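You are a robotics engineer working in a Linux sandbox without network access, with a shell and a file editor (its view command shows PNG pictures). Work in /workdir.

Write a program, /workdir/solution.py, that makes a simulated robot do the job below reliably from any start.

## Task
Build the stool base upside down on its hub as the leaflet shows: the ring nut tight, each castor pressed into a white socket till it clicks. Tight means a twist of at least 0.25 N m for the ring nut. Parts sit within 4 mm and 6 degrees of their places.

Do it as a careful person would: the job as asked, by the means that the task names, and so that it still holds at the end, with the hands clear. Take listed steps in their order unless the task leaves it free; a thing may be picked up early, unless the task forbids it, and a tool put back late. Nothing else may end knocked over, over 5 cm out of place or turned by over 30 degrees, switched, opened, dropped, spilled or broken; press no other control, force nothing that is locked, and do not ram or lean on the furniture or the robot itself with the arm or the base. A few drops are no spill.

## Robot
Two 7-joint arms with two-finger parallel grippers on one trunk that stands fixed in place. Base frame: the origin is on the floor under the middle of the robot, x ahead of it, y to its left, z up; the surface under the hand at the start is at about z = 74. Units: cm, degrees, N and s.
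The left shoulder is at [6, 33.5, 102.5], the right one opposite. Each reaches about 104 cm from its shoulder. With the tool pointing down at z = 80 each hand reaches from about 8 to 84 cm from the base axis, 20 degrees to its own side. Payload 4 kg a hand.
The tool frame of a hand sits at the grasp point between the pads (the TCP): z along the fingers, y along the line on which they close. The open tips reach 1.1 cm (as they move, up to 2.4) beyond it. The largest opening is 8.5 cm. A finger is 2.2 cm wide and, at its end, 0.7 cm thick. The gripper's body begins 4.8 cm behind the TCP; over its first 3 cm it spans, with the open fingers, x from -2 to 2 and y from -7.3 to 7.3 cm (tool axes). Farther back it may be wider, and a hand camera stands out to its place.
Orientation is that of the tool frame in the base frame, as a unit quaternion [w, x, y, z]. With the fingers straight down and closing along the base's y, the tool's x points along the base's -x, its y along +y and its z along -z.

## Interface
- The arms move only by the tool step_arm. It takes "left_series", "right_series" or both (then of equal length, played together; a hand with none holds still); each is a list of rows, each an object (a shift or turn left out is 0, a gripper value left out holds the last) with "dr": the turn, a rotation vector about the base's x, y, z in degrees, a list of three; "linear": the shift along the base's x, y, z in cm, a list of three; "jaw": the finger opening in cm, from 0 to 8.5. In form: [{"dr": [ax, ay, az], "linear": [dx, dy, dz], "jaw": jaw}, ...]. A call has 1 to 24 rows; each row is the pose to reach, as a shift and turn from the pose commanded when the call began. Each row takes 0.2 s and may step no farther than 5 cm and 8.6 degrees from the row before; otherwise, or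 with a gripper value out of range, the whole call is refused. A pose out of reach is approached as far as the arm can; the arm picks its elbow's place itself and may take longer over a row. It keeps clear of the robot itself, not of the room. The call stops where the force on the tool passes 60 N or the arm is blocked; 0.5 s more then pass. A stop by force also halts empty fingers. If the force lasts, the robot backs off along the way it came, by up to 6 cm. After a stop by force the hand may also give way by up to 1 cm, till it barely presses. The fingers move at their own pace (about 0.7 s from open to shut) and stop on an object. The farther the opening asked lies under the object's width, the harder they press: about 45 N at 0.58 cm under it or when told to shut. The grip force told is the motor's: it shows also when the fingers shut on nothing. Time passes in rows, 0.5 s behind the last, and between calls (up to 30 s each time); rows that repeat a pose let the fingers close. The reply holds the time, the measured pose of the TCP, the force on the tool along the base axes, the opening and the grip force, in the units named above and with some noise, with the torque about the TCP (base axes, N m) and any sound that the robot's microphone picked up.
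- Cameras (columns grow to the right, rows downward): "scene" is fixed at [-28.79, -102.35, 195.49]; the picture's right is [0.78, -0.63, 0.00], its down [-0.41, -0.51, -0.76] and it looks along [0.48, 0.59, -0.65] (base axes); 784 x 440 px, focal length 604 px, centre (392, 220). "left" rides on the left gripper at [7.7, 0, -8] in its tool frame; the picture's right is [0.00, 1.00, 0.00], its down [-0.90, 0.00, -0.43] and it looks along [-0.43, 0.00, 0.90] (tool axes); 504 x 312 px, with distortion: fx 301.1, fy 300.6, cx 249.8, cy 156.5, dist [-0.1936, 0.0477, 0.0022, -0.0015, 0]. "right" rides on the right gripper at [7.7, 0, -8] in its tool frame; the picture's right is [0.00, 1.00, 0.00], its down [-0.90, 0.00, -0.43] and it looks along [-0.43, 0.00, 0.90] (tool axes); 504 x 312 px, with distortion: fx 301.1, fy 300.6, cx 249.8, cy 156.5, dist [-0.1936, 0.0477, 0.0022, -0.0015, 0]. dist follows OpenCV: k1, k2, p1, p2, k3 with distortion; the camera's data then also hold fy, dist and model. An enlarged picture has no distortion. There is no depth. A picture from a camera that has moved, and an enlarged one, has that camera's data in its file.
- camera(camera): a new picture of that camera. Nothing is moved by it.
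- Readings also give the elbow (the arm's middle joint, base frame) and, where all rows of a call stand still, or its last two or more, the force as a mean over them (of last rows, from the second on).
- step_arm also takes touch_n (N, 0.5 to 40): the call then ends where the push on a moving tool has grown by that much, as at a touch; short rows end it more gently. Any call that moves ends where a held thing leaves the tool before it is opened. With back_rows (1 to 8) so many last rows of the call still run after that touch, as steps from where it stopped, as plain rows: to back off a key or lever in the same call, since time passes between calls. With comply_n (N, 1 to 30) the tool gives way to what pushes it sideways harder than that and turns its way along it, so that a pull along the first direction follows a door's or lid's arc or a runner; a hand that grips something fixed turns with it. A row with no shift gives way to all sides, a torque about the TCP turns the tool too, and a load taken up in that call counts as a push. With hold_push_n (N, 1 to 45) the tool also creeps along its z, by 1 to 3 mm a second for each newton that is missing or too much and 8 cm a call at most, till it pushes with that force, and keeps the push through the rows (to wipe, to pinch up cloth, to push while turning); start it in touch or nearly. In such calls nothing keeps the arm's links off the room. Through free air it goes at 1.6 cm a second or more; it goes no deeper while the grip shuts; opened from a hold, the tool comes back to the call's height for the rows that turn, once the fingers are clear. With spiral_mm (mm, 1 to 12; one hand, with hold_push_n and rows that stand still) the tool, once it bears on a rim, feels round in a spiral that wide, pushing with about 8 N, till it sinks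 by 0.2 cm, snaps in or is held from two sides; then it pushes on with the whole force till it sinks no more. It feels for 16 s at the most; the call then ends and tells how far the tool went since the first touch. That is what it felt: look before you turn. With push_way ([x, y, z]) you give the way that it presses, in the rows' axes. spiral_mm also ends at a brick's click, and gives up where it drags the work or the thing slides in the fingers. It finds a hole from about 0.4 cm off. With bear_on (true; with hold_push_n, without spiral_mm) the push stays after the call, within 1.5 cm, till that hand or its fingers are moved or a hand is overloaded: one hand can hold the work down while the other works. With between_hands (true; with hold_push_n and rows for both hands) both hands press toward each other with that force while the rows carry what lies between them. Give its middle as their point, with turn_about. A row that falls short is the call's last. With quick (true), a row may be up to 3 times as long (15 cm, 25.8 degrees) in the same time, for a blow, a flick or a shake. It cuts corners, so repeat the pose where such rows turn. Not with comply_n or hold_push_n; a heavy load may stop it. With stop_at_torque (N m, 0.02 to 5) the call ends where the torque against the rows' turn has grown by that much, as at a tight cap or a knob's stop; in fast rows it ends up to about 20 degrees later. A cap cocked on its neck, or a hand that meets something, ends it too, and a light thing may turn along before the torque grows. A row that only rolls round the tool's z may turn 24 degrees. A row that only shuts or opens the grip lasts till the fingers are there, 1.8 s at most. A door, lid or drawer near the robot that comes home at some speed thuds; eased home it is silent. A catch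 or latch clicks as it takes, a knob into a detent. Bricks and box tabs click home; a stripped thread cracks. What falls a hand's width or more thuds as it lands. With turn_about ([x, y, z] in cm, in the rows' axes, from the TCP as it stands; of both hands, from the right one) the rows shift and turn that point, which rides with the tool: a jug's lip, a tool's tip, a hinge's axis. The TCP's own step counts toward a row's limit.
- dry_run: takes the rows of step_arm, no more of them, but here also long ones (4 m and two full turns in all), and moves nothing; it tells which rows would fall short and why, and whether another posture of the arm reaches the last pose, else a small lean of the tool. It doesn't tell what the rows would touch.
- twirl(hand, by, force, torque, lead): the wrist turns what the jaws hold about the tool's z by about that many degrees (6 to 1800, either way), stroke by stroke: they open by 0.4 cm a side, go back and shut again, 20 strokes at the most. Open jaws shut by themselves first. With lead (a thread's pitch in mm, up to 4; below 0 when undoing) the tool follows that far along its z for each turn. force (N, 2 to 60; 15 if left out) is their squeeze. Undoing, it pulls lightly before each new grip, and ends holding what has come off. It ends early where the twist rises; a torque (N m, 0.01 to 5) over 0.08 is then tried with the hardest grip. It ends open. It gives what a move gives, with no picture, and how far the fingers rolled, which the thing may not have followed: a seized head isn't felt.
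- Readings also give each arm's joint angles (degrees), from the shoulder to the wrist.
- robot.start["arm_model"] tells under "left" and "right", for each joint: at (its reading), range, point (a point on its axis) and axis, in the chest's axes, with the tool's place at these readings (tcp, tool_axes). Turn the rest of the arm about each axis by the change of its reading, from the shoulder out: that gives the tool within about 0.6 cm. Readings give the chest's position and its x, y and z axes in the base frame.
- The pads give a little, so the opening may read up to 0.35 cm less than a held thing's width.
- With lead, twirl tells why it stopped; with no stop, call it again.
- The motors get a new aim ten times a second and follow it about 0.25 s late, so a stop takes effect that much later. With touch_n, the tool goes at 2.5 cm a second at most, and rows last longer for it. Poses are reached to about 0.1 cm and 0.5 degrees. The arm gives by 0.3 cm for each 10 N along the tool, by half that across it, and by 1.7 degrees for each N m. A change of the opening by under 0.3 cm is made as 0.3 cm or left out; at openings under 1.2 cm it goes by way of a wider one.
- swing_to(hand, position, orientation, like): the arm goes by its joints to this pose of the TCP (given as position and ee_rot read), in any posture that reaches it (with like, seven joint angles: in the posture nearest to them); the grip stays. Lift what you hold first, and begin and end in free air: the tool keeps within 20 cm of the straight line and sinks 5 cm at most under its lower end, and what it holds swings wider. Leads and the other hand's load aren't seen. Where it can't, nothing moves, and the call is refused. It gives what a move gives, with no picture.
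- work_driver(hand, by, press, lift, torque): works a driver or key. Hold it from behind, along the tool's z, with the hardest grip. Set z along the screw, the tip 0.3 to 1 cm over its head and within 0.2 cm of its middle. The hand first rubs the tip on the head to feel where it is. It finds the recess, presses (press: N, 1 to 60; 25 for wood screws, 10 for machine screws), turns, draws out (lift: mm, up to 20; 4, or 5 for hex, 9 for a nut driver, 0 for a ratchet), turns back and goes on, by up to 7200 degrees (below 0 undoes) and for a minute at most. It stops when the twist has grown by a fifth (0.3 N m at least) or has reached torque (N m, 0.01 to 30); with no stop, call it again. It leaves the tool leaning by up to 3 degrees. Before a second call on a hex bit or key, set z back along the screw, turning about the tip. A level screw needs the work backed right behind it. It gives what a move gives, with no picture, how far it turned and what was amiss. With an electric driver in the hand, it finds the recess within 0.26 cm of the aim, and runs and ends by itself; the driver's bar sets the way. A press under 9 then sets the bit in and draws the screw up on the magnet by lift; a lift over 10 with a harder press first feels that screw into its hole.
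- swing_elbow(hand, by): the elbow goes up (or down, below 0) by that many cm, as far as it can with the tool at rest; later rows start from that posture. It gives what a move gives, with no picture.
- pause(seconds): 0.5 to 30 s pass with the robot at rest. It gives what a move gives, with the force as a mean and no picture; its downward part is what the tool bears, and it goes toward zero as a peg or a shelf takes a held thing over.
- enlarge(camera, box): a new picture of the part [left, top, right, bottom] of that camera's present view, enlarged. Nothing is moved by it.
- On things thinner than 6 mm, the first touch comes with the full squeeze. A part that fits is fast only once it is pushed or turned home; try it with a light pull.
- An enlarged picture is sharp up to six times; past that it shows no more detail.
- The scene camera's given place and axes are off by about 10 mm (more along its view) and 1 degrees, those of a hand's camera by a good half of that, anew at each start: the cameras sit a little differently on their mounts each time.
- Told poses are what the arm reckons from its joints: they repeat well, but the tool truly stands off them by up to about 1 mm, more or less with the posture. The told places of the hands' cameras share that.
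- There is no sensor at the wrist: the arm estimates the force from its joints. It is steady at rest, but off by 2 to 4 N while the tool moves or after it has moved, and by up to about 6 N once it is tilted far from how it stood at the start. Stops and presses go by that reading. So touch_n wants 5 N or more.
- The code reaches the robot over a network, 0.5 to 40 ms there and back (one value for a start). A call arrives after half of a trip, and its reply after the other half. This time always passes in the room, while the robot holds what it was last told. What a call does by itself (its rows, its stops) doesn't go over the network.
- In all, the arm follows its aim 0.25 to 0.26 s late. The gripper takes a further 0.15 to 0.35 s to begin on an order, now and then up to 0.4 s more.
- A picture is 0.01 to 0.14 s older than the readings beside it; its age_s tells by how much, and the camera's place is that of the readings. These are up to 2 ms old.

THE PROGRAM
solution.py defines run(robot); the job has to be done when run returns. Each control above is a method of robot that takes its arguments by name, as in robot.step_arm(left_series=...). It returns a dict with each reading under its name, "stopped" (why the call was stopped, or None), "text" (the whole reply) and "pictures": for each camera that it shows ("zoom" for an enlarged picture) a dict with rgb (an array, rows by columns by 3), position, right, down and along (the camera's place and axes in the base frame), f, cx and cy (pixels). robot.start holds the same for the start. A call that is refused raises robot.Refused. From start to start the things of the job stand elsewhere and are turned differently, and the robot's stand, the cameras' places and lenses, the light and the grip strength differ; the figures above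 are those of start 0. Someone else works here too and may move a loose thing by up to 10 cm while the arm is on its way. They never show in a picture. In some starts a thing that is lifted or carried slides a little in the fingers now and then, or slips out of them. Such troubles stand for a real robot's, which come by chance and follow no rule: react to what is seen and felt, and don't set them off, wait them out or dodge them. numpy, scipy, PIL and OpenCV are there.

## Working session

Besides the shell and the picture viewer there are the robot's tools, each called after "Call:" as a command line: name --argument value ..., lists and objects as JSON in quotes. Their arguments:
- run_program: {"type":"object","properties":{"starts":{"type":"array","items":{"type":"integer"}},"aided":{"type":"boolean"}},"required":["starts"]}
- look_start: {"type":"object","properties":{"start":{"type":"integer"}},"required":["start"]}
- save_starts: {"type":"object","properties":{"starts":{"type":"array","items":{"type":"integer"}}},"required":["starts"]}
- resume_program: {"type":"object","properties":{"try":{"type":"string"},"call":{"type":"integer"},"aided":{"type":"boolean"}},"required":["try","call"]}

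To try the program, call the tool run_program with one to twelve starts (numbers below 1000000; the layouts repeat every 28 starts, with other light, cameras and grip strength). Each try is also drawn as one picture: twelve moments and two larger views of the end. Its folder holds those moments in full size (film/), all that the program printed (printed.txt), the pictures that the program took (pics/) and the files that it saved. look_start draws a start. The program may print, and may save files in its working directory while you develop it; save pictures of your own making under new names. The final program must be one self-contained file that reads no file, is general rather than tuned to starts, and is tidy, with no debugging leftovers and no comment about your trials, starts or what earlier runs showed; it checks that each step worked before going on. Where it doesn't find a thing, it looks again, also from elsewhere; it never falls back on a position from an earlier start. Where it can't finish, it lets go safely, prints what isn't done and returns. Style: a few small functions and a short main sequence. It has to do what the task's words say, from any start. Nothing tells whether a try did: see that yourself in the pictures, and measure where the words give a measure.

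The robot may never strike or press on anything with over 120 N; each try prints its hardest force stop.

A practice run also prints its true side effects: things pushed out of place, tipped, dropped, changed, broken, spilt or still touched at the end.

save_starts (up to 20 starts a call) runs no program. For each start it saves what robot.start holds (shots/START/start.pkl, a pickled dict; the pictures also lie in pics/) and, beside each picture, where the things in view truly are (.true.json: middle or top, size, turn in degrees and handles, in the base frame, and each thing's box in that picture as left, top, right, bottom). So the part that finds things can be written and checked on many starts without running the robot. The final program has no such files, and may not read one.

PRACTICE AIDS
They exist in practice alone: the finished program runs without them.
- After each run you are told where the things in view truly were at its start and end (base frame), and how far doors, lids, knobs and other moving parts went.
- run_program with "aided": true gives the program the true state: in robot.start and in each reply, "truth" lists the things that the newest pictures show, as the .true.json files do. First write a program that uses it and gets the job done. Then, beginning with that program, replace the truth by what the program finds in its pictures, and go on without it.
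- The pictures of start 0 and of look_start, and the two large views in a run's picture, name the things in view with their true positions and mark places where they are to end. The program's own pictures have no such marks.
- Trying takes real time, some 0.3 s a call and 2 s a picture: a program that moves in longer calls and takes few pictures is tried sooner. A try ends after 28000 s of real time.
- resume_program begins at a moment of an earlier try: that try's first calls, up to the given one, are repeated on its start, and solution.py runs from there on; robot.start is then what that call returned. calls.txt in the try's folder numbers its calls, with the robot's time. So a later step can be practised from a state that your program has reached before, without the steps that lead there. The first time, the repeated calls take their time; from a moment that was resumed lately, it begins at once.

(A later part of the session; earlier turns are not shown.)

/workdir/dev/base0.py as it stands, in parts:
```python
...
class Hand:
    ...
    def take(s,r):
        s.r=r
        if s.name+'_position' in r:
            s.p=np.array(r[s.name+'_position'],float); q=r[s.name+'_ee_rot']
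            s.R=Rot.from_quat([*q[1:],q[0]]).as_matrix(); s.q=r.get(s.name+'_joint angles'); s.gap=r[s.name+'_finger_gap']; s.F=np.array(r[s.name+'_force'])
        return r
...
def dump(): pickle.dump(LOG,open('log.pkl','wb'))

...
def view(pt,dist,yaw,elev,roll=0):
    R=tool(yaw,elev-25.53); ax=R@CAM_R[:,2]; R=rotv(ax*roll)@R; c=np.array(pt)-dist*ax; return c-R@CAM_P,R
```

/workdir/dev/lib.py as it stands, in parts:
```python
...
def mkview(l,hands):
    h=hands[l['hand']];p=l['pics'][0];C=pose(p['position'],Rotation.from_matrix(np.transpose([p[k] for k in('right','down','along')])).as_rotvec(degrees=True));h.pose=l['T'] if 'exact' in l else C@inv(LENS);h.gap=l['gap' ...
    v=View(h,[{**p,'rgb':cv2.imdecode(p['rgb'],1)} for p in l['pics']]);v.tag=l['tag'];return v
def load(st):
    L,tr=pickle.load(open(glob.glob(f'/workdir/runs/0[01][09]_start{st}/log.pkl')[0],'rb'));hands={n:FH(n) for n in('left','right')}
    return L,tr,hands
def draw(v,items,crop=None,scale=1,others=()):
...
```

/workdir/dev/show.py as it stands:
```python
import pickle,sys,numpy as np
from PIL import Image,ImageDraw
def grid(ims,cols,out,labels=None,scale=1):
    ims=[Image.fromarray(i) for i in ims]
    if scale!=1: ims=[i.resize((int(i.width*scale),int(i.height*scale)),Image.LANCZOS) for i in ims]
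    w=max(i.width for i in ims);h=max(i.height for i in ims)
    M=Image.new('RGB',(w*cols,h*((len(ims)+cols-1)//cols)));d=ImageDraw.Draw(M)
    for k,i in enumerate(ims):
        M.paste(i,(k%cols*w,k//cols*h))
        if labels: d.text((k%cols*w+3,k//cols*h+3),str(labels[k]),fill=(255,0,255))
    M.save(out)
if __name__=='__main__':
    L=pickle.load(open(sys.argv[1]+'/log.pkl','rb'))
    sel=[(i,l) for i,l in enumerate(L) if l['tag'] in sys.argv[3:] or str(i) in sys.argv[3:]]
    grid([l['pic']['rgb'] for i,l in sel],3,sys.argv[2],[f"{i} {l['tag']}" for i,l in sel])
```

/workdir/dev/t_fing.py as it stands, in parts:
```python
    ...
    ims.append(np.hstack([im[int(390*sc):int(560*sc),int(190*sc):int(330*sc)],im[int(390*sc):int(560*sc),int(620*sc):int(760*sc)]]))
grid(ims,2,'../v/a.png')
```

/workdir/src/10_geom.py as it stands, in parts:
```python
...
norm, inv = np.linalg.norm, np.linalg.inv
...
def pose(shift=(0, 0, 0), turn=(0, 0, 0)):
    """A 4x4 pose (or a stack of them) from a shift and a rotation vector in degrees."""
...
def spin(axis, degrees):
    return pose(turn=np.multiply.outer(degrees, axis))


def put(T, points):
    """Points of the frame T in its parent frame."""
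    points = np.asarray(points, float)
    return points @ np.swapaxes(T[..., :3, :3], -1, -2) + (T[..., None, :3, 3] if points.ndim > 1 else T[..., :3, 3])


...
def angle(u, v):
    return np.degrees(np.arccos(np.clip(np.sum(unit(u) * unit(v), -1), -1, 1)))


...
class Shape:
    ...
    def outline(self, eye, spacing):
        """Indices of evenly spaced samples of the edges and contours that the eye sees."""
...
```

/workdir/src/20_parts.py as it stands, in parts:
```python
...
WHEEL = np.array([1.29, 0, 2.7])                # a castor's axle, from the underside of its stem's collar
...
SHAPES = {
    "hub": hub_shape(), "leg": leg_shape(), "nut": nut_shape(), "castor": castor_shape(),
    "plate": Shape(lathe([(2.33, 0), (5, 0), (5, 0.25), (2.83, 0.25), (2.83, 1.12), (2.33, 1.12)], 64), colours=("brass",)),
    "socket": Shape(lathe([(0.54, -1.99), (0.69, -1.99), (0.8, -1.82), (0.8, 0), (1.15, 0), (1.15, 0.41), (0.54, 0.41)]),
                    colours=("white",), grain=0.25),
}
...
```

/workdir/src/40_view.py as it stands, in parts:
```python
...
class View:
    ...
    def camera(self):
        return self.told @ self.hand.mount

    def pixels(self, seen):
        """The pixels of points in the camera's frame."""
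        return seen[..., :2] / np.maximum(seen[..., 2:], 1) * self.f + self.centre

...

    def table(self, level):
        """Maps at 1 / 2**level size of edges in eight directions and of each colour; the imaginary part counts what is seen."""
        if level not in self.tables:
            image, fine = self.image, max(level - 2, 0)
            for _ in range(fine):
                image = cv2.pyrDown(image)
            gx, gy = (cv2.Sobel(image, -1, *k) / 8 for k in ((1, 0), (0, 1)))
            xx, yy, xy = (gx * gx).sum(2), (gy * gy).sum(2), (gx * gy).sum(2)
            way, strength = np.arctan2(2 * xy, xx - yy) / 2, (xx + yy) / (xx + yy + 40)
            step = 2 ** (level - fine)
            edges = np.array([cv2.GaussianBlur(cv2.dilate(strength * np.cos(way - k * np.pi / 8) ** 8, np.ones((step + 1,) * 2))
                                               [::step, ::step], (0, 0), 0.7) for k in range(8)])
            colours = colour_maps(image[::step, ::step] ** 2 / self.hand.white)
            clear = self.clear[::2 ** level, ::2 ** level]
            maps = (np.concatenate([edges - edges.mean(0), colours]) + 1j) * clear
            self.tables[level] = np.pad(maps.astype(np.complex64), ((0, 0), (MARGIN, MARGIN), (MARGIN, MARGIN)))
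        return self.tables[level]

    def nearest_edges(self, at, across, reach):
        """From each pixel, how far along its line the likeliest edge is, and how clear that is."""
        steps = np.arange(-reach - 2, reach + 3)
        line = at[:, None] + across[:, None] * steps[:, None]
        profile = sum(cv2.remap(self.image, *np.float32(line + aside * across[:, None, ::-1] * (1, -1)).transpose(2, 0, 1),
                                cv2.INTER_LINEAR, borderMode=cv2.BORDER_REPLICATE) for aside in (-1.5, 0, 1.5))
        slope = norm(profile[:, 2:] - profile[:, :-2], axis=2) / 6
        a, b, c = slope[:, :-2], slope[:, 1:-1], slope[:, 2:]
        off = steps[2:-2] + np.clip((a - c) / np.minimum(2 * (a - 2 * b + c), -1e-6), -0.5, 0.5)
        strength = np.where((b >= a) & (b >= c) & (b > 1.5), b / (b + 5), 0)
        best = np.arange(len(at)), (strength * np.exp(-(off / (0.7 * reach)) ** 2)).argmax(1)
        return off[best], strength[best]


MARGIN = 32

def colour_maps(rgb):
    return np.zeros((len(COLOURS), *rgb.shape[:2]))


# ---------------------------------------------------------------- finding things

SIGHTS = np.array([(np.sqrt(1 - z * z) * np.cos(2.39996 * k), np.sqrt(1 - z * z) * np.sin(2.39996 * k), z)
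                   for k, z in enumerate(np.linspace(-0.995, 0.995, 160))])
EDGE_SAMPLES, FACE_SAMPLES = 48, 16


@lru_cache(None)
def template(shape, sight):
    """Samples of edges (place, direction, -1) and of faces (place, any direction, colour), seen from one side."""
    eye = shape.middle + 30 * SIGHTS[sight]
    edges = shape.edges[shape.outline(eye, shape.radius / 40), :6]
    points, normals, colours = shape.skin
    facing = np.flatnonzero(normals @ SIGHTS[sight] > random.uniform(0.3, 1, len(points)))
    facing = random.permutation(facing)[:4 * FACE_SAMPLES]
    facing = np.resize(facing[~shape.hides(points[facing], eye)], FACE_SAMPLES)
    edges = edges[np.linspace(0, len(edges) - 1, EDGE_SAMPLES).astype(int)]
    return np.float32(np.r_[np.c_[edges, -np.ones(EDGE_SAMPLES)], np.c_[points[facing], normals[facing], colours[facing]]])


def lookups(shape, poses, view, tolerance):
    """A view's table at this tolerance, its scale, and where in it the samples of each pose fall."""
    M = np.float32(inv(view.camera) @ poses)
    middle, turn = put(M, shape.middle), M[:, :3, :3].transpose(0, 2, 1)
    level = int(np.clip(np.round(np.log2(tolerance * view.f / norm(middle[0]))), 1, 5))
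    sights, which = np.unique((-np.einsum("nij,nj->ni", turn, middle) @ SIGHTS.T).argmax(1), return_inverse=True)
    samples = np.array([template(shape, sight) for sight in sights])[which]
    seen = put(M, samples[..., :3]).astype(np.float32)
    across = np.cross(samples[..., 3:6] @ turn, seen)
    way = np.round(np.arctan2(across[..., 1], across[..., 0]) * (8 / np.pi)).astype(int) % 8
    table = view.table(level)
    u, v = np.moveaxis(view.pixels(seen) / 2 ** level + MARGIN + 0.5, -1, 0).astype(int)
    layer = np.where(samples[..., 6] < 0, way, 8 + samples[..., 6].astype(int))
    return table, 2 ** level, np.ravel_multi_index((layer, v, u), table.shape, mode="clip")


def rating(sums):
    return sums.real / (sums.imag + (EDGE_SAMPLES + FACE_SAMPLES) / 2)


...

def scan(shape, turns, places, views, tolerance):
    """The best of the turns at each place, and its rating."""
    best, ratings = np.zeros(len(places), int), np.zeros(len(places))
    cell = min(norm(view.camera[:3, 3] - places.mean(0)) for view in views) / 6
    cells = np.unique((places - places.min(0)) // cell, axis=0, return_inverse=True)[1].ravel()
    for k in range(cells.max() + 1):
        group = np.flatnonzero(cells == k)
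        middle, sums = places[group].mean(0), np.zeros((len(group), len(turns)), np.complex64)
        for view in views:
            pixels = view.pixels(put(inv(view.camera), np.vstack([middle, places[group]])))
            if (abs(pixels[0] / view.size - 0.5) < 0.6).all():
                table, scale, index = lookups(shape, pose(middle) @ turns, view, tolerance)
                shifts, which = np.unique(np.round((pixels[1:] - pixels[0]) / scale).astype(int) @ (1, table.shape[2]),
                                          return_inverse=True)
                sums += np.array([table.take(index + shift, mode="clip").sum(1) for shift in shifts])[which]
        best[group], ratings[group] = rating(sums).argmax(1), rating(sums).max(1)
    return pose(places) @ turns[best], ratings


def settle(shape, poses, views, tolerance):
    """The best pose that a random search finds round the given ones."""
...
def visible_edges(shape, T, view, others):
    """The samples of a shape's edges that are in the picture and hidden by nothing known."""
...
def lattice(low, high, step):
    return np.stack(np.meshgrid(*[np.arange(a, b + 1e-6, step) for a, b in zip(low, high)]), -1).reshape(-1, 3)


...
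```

```bash
cd /workdir; cat > src/45_find.py <<'E'
def resting(shape, tilts, yaw_step):
    """A shape in each tilt at every yaw, with its middle over the origin and its lowest point on it."""
    turns = (spin(Z, np.arange(0, 360, yaw_step))[:, None] @ np.array(tilts)).reshape(-1, 4, 4)
    shifts = -put(turns, shape.middle)
    shifts[:, 2] = -put(turns, shape.edges[::3, :3])[..., 2].min(1)
    return pose(shifts) @ turns


def about(point, turns):
    return pose(point) @ turns @ pose(-np.asarray(point))


class Kind:
    """A kind of part: how it may lie, how finely it is sought, and which of its poses look alike."""

    def __init__(self, name, count, tolerance, rests, twins):
        self.name, self.count, self.shape, self.tolerance = name, count, SHAPES[name], tolerance
        self.turns, self.twins = np.vstack([resting(self.shape, *rest) for rest in rests]), np.array(twins).reshape(-1, 4, 4)


LEG = Kind("leg", 5, 0.5, [(spin(Y, [0, 9, 16]), 9), (spin(X, [90, -90]), 9), ([spin(X, 180) @ spin(Y, 8)], 9)],
           about(SHAPES["leg"].middle, pose(turn=[(0, 0, 0), (0, 8, 0), (0, -8, 0)])))
CASTOR = Kind("castor", 5, 0.3, [(spin(Y, [-60, 0, 180]), 20), (spin(X, [90, 60, 30, -30])[:, None] @ spin(Y, [-70]), 30)],
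              about(WHEEL, spin(X, [0, 180])[:, None] @ spin(Y, np.arange(0, 360, 10))))
E
python3 - <<'E'
s=open('/workdir/src/45_find.py').read()
s=s.replace("spin(X, [90, 60, 30, -30])[:, None] @ spin(Y, [-70])","spin(X, [90, 60, 30, -30]) @ spin(Y, -70)")
s+='''SOCKET = Kind("socket", 5, 0.17, [(spin(X, [0, 180]), 360), ([spin(X, 80)], 20)], about(SHAPES["socket"].middle, spin(X, [0, 180])))
PLATE = Kind("plate", 1, 0.35, [(spin(X, [0]), 360), (spin(X, [15, 165]), 45)], about(SHAPES["plate"].middle, spin(X, [0, 180])))
NUT = Kind("nut", 1, 0.3, [(spin(X, [0]), 360), (spin(X, [20, 45, 90]), 30)], spin(Z, np.arange(0, 60, 10)))
KINDS = (PLATE, NUT, LEG, CASTOR, SOCKET)


def polish(kind, poses, views, others=()):
    """The best fit near the given poses: pose, support and amount seen."""
    shape, tolerance = kind.shape, kind.tolerance
    T = settle(shape, poses, views, tolerance)
    T = settle(shape, T @ kind.twins, views, 0.6 * tolerance)
    return fit(shape, T, views, others, 0.6 * tolerance)
'''
open('/workdir/src/45_find.py','w').write(s)
E
cat >> dev/lib.py <<'E'
NAMES={'stool leg':'leg','white socket':'socket','clamp plate':'plate','stool castor':'castor'}
def world(st):
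    cal=pickle.load(open('/workdir/dev/cal.pkl','rb'));L,tr,hands=load(st)
    for n in hands: hands[n].mount=cal[st][1][n]
    return cal[st][0],[mkview(l,hands) for l in L if l['tag']=='survey'],tr,hands,L
E
cat > dev/t_near.py <<'E'
from lib import *
K={k.name:k for k in KINDS};out={};ims=[];lab=[]
for st in map(int,sys.argv[1:]):
    hub,views,tr,hands,L=world(st);res=[]
    for t in tr:
        k=K[NAMES[t['name']]];c=np.array(t['centre']);t0=time.time();vs=[v for v in views if (abs(v.pixels(put(inv(v.camera),c))/v.size-.5)<.5).all()]
        P,r=scan(k.shape,k.turns,lattice([c[0]-2,c[1]-2,74],[c[0]+2,c[1]+2,76.5 if k is CASTOR else 75.5],k.tolerance*1.5),vs,k.tolerance);t1=time.time()
        T,sup,n=polish(k,P[np.argsort(-r)[:8]],vs);m=put(T,k.shape.middle)
        print(st,k.name,len(vs),'%.2f sup %.2f %d'%(r.max(),sup,n),m-c,'tilt %.0f'%angle(T[:3,2],Z),t['tilt'],'%.1f %.1fs'%(t1-t0,time.time()-t1));res.append((k.name,T,sup))
        v=max(vs,key=lambda v:len(visible_edges(k.shape,T,v,())));ims.append(cv2.resize(draw(v,[(k.shape,T)],(m,k.shape.radius*1.2),3),(190,190),interpolation=cv2.INTER_AREA));lab.append('%d %.2f'%(st,sup))
    out[st]=res
grid(ims,8,'../v/a.png',lab);pickle.dump(out,open('near.pkl','wb'))
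E
cd dev; python3 t_near.py 0 15 4
```

```text
0 leg 7 0.20 sup 0.82 1574 [-0.    0.06  0.13] tilt 11 11 2.2 3.8s
0 socket 8 0.23 sup 0.77 469 [ 0.03 -0.04  0.01] tilt 1 0 1.9 0.5s
0 leg 7 0.20 sup 0.84 1928 [-0.03  0.08  0.1 ] tilt 1 0 0.0 0.2s
0 socket 8 0.25 sup 0.77 400 [ 0.04 -0.04  0.01] tilt 1 0 0.0 0.2s
0 leg 7 0.20 sup 0.89 1815 [-0.05  0.09  0.11] tilt 1 0 0.0 0.2s
0 socket 7 0.23 sup 0.76 417 [ 0.05 -0.04  0.01] tilt 1 0 0.0 0.1s
0 leg 8 0.20 sup 0.81 1451 [-0.08  0.06  0.15] tilt 11 11 0.0 0.5s
0 socket 7 0.26 sup 0.74 360 [ 0.13 -0.09  0.  ] tilt 3 0 0.0 0.1s
0 leg 6 0.17 sup 0.81 803 [ 0.03 -0.02  0.09] tilt 12 11 0.3 0.3s
0 socket 7 0.25 sup 0.74 365 [ 0.04 -0.04 -0.01] tilt 0 0 0.0 0.1s
0 plate 7 0.21 sup 0.78 1939 [ 0.03 -0.05  0.08] tilt 0 0 0.8 0.3s
0 castor 5 0.13 sup 0.74 570 [ 0.42  1.15 -1.3 ] tilt 2 95 0.6 0.2s
0 castor 7 0.12 sup 0.69 926 [-0.7  -1.6  -1.89] tilt 36 135 0.0 0.2s
0 castor 8 0.16 sup 0.66 934 [-0.8   1.24 -1.35] tilt 12 95 0.0 0.1s
0 castor 7 0.18 sup 0.66 953 [ 0.86 -0.05  0.18] tilt 37 2 0.0 0.1s
0 castor 7 0.12 sup 0.69 983 [ 0.11  0.41 -1.09] tilt 43 102 0.0 0.1s
15 leg 6 0.18 sup 0.81 1307 [0.02 0.   0.13] tilt 16 15 1.2 3.1s
15 socket 7 0.25 sup 0.72 424 [ 0.11  0.05 -0.02] tilt 6 0 2.1 0.4s
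15 leg 7 0.21 sup 0.80 1737 [0.01 0.05 0.12] tilt 0 0 0.4 0.1s
15 socket 7 0.25 sup 0.74 425 [ 0.17 -0.07 -0.01] tilt 0 0 0.0 0.1s
15 leg 7 0.19 sup 0.84 1775 [-0.01  0.04  0.13] tilt 0 0 0.0 0.2s
15 socket 8 0.24 sup 0.72 366 [ 0.17 -0.11  0.01] tilt 1 0 0.0 0.1s
15 leg 7 0.20 sup 0.80 1885 [-0.    0.05  0.11] tilt 1 0 0.0 0.2s
15 socket 7 0.24 sup 0.65 423 [ 0.03 -0.08 -0.05] tilt 6 0 0.0 0.1s
15 leg 6 0.17 sup 0.77 805 [-0.09  0.1   0.16] tilt 12 11 0.0 0.5s
15 socket 5 0.24 sup 0.73 304 [ 0.21 -0.07 -0.03] tilt 3 0 0.0 0.1s
15 plate 8 0.27 sup 0.89 2008 [ 0.18 -0.05 -0.  ] tilt 0 0 1.0 0.3s
15 castor 7 0.15 sup 0.69 767 [ 0.09 -1.51 -1.47] tilt 4 104 0.0 0.1s
15 castor 6 0.15 sup 0.46 1230 [ 0.21 -0.21 -0.18] tilt 83 90 0.0 0.1s
15 castor 6 0.11 sup 0.61 839 [-0.84 -0.48 -1.4 ] tilt 16 95 0.0 0.1s
15 castor 7 0.18 sup 0.65 1016 [ 0.97 -0.05  0.12] tilt 35 2 0.0 0.1s
15 castor 7 0.12 sup 0.62 997 [ 0.61 -0.2  -0.95] tilt 44 88 0.0 0.1s
4 leg 4 0.15 sup 0.86 1041 [-0.05 -0.08  0.14] tilt 4 4 0.9 2.3s
4 socket 5 0.24 sup 0.74 252 [-0.04 -0.12  0.03] tilt 2 0 1.3 0.1s
4 leg 4 0.19 sup 0.88 1135 [-0.02 -0.03  0.1 ] tilt 0 0 0.0 0.1s
4 socket 6 0.24 sup 0.72 282 [-0.03 -0.15  0.05] tilt 1 0 0.0 0.1s
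4 leg 5 0.19 sup 0.42 1179 [ 0.15 -0.01 -0.36] tilt 88 11 0.4 0.1s
4 socket 5 0.25 sup 0.68 239 [-0.11 -0.11  0.01] tilt 6 0 0.0 0.1s
4 leg 5 0.18 sup 0.87 943 [-0.12 -0.09  0.13] tilt 12 11 0.0 0.1s
4 socket 5 0.25 sup 0.65 251 [-0.23 -0.12  0.02] tilt 9 0 0.0 0.1s
4 leg 5 0.19 sup 0.88 1180 [-0.09 -0.03  0.12] tilt 1 0 0.0 0.1s
4 socket 4 0.24 sup 0.75 237 [-0.06 -0.12  0.07] tilt 1 0 0.0 0.1s
4 plate 5 0.27 sup 0.88 1313 [ 0.03 -0.12  0.14] tilt 1 0 1.0 0.2s
4 castor 4 0.10 sup 0.61 541 [-0.   -0.28 -2.34] tilt 27 153 0.0 0.1s
4 castor 4 0.13 sup 0.74 473 [ 0.85  0.71 -1.18] tilt 1 95 0.0 0.1s
4 castor 4 0.13 sup 0.74 535 [-0.6  -1.02 -1.26] tilt 13 101 0.0 0.1s
4 castor 4 0.20 sup 0.71 665 [ 0.87 -0.1   0.28] tilt 39 2 0.0 0.1s
4 castor 4 0.12 sup 0.66 445 [-0.6  -2.07 -0.94] tilt 41 95 0.0 0.1s
```

View /workdir/v/a.png

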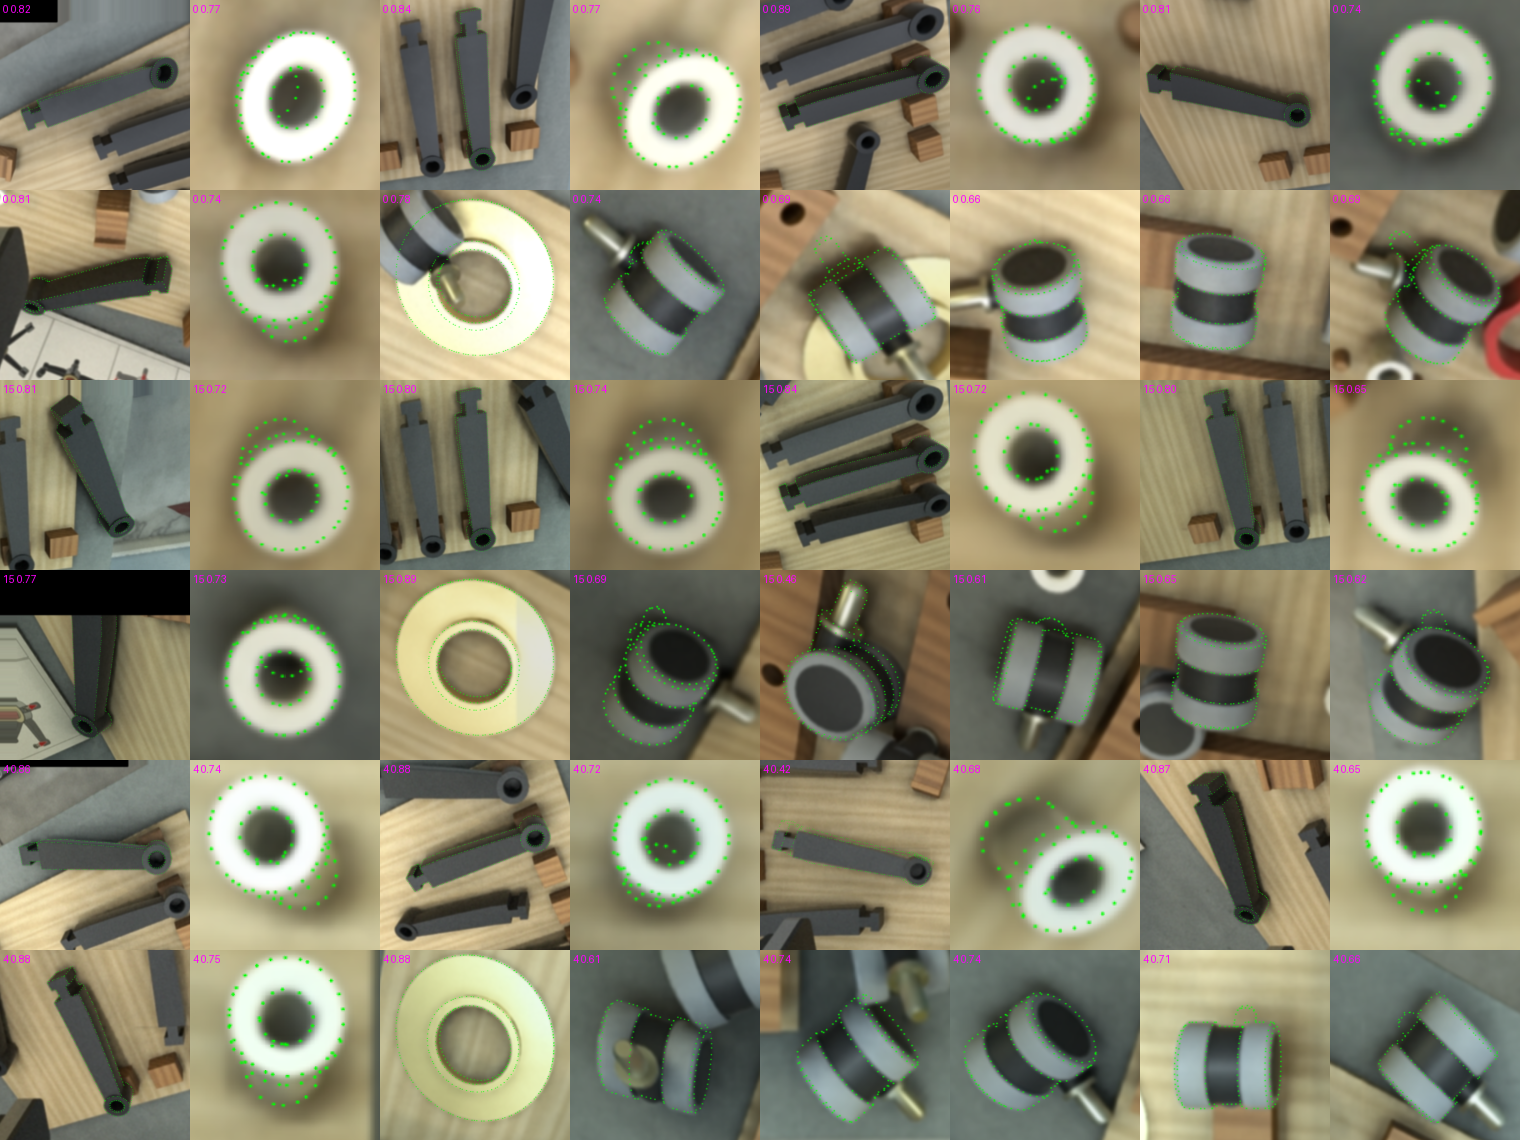

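```bash
cd /workdir; python3 - <<'E'
s=open('src/40_view.py').read()
a=s.index("    def table(self, level):");b=s.index("    def nearest_edges")
s=s[:a]+'''    def table(self, level):
        """Maps, at 1 / 2**level size, of the evidence for an edge in each of eight directions."""
        if level not in self.tables:
            image, fine = self.image, max(level - 2, 0)
            for _ in range(fine):
                image = cv2.pyrDown(image)
            gx, gy = (cv2.Sobel(image, -1, *k) / 8 for k in ((1, 0), (0, 1)))
            xx, yy, xy = (gx * gx).sum(2), (gy * gy).sum(2), (gx * gy).sum(2)
            way, strength = np.arctan2(2 * xy, xx - yy) / 2, (xx + yy) / (xx + yy + 40)
            step = 2 ** (level - fine)
            edges = np.array([cv2.GaussianBlur(cv2.dilate(strength * np.cos(way - k * np.pi / 8) ** 8, np.ones((step + 1,) * 2))
                                               [::step, ::step], (0, 0), 0.7) for k in range(8)])
            evidence = (edges - edges.mean(0) - 0.04) * self.clear[::2 ** level, ::2 ** level]
            self.tables[level] = np.pad(np.float32(evidence), ((0, 0), (MARGIN, MARGIN), (MARGIN, MARGIN)))
        return self.tables[level]

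'''+s[b:]
a=s.index("def colour_maps");b=s.index("# ---------------------------------------------------------------- finding things")
s=s[:a]+s[b:]
a=s.index("EDGE_SAMPLES, FACE_SAMPLES");b=s.index("def scan(")
s=s[:a]+'''

@lru_cache(None)
def template(shape, sight):
    """Evenly spread samples (place, direction, length) of the outline that is seen from one side."""
    spacing = shape.radius / 25
    edges = shape.edges[shape.outline(shape.middle + 30 * SIGHTS[sight], spacing), :6]
    return np.float32(np.c_[edges[np.linspace(0, len(edges) - 1, 96).astype(int)], np.full(96, len(edges) * spacing / 96)])


def lookups(shape, poses, view, tolerance, stride=1):
    """A view's table at this tolerance, its scale, where in it the samples of each pose fall, and their weight."""
    M = inv(view.camera) @ poses
    middle, turn = put(M, shape.middle), M[:, :3, :3].transpose(0, 2, 1)
    level = int(np.clip(np.round(np.log2(tolerance * view.f / norm(middle[0]))), 1, 5))
    sights, which = np.unique((-np.einsum("nij,nj->ni", turn, middle) @ SIGHTS.T).argmax(1), return_inverse=True)
    samples = np.array([template(shape, sight)[::stride] for sight in sights])[which]
    seen = put(M, samples[..., :3])
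    across = np.cross(samples[..., 3:6] @ turn, seen)
    way = np.round(np.arctan2(across[..., 1], across[..., 0]) * (8 / np.pi)).astype(int) % 8
    table = view.table(level)
    u, v = np.moveaxis(view.pixels(seen) / 2 ** level + MARGIN + 0.5, -1, 0).astype(int)
    return table, 2 ** level, np.ravel_multi_index((way, v, u), table.shape, mode="clip"), samples[:, 0, 6] * stride


def rate(shape, poses, views, tolerance):
    """The evidence for each pose in the views."""
    found = [lookups(shape, poses, view, tolerance) for view in views]
    return sum(table.take(index).sum(1) * weight for table, _, index, weight in found)


'''+s[b:]
s=s.replace("np.zeros((len(group), len(turns)), np.complex64)","np.zeros((len(group), len(turns)))")
s=s.replace("table, scale, index = lookups(shape, pose(middle) @ turns, view, tolerance)","table, scale, index, weight = lookups(shape, pose(middle) @ turns, view, tolerance, 2)")
s=s.replace(".sum(1) for shift in shifts])[which]",".sum(1) * weight for shift in shifts])[which]").replace("rating(sums).argmax(1), rating(sums).max(1)","sums.argmax(1), sums.max(1)")
open('src/40_view.py','w').write(s)
E
cd dev; python3 t_near.py 0 15 4 | grep -v socket
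```

```text
0 leg 7 101.27 sup 0.82 1575 [-0.    0.06  0.13] tilt 11 11 1.7 3.5s
0 leg 7 117.95 sup 0.83 1927 [-0.03  0.08  0.1 ] tilt 0 0 0.0 0.2s
0 leg 7 110.17 sup 0.89 1821 [-0.05  0.09  0.11] tilt 1 0 0.0 0.2s
0 leg 8 107.83 sup 0.71 1540 [-0.11  0.    0.12] tilt 12 11 0.0 0.6s
0 leg 6 55.95 sup 0.82 808 [ 0.04 -0.02  0.08] tilt 12 11 0.3 0.3s
0 plate 7 132.64 sup 0.77 1936 [ 0.03 -0.06  0.08] tilt 1 0 0.7 0.3s
0 castor 5 31.88 sup 0.77 680 [ 0.08 -0.06  0.04] tilt 95 95 0.3 0.2s
0 castor 7 36.50 sup 0.76 1210 [ 0.03 -0.06  0.07] tilt 134 135 0.0 0.2s
0 castor 8 54.70 sup 0.66 942 [-0.87  1.34 -1.35] tilt 18 95 0.0 0.2s
0 castor 7 57.14 sup 0.67 1012 [-0.12 -0.04  0.01] tilt 8 2 0.0 0.2s
0 castor 7 49.15 sup 0.67 1115 [ 0.07 -0.04 -0.15] tilt 91 102 0.0 0.2s
15 leg 6 75.26 sup 0.81 1309 [0.02 0.   0.13] tilt 16 15 1.2 3.0s
15 leg 7 109.17 sup 0.80 1736 [0.01 0.04 0.12] tilt 0 0 0.4 0.2s
15 leg 7 109.66 sup 0.83 1781 [-0.01  0.03  0.14] tilt 0 0 0.0 0.2s
15 leg 7 114.73 sup 0.82 1894 [-0.04  0.04  0.14] tilt 0 0 0.0 0.2s
15 leg 6 56.28 sup 0.76 802 [-0.09  0.1   0.16] tilt 12 11 0.0 0.5s
15 plate 8 196.54 sup 0.88 2015 [ 0.18 -0.04  0.01] tilt 0 0 0.9 0.4s
15 castor 7 50.10 sup 0.70 963 [ 0.11 -0.16  0.04] tilt 104 104 0.0 0.2s
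15 castor 6 55.87 sup 0.57 1249 [ 0.13 -0.03  0.03] tilt 89 90 0.0 0.2s
15 castor 6 33.68 sup 0.60 1025 [ 0.15 -0.21 -0.32] tilt 84 95 0.0 0.1s
15 castor 7 61.49 sup 0.65 1114 [ 0.01 -0.12 -0.05] tilt 9 2 0.0 0.2s
15 castor 7 41.19 sup 0.62 1133 [ 0.12 -0.1  -0.13] tilt 87 88 0.0 0.2s
4 leg 4 49.30 sup 0.86 1043 [-0.05 -0.08  0.14] tilt 4 4 0.8 2.1s
4 leg 4 75.82 sup 0.88 1142 [-0.02 -0.03  0.1 ] tilt 0 0 0.0 0.1s
4 leg 5 86.98 sup 0.82 1282 [ 0.02 -0.05  0.11] tilt 11 11 0.4 0.1s
4 leg 5 67.19 sup 0.86 943 [-0.12 -0.09  0.13] tilt 12 11 0.0 0.1s
4 leg 5 78.21 sup 0.88 1179 [-0.08 -0.03  0.12] tilt 1 0 0.0 0.1s
4 plate 5 128.87 sup 0.88 1317 [ 0.03 -0.12  0.14] tilt 1 0 0.9 0.2s
4 castor 4 23.63 sup 0.66 716 [-0.02 -0.16  0.13] tilt 154 153 0.0 0.1s
4 castor 4 28.46 sup 0.74 535 [-0.04 -0.12  0.14] tilt 95 95 0.0 0.1s
4 castor 4 29.81 sup 0.74 703 [-0.07 -0.06  0.19] tilt 101 101 0.0 0.1s
4 castor 4 41.96 sup 0.71 701 [-0.25 -0.12  0.09] tilt 13 2 0.0 0.1s
4 castor 4 21.44 sup 0.62 571 [-0.03 -0.13 -0.24] tilt 79 95 0.0 0.1s
```

```bash
cd /workdir/dev; cat > t_c.py <<'E'
from lib import *
near=pickle.load(open('near.pkl','rb'));ims=[]
for st,j in((0,2),(0,0),(15,2),(4,4),(15,3)):
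    hub,views,tr,hands,L=world(st);T=[r[1] for r in near[st] if r[0]=='castor'][j];S=CASTOR.shape
    vs=sorted(views,key=lambda v:-len(visible_edges(S,T,v,()))/norm(v.camera[:3,3]-T[:3,3]))[:5]
    ims+=[cv2.resize(draw(v,[(S,T)],(put(T,WHEEL),5.3),4),(300,300),interpolation=cv2.INTER_AREA) for v in vs]
grid(ims,5,'../v/a.png')
E
python3 t_c.py
```

```text
(no output)
```

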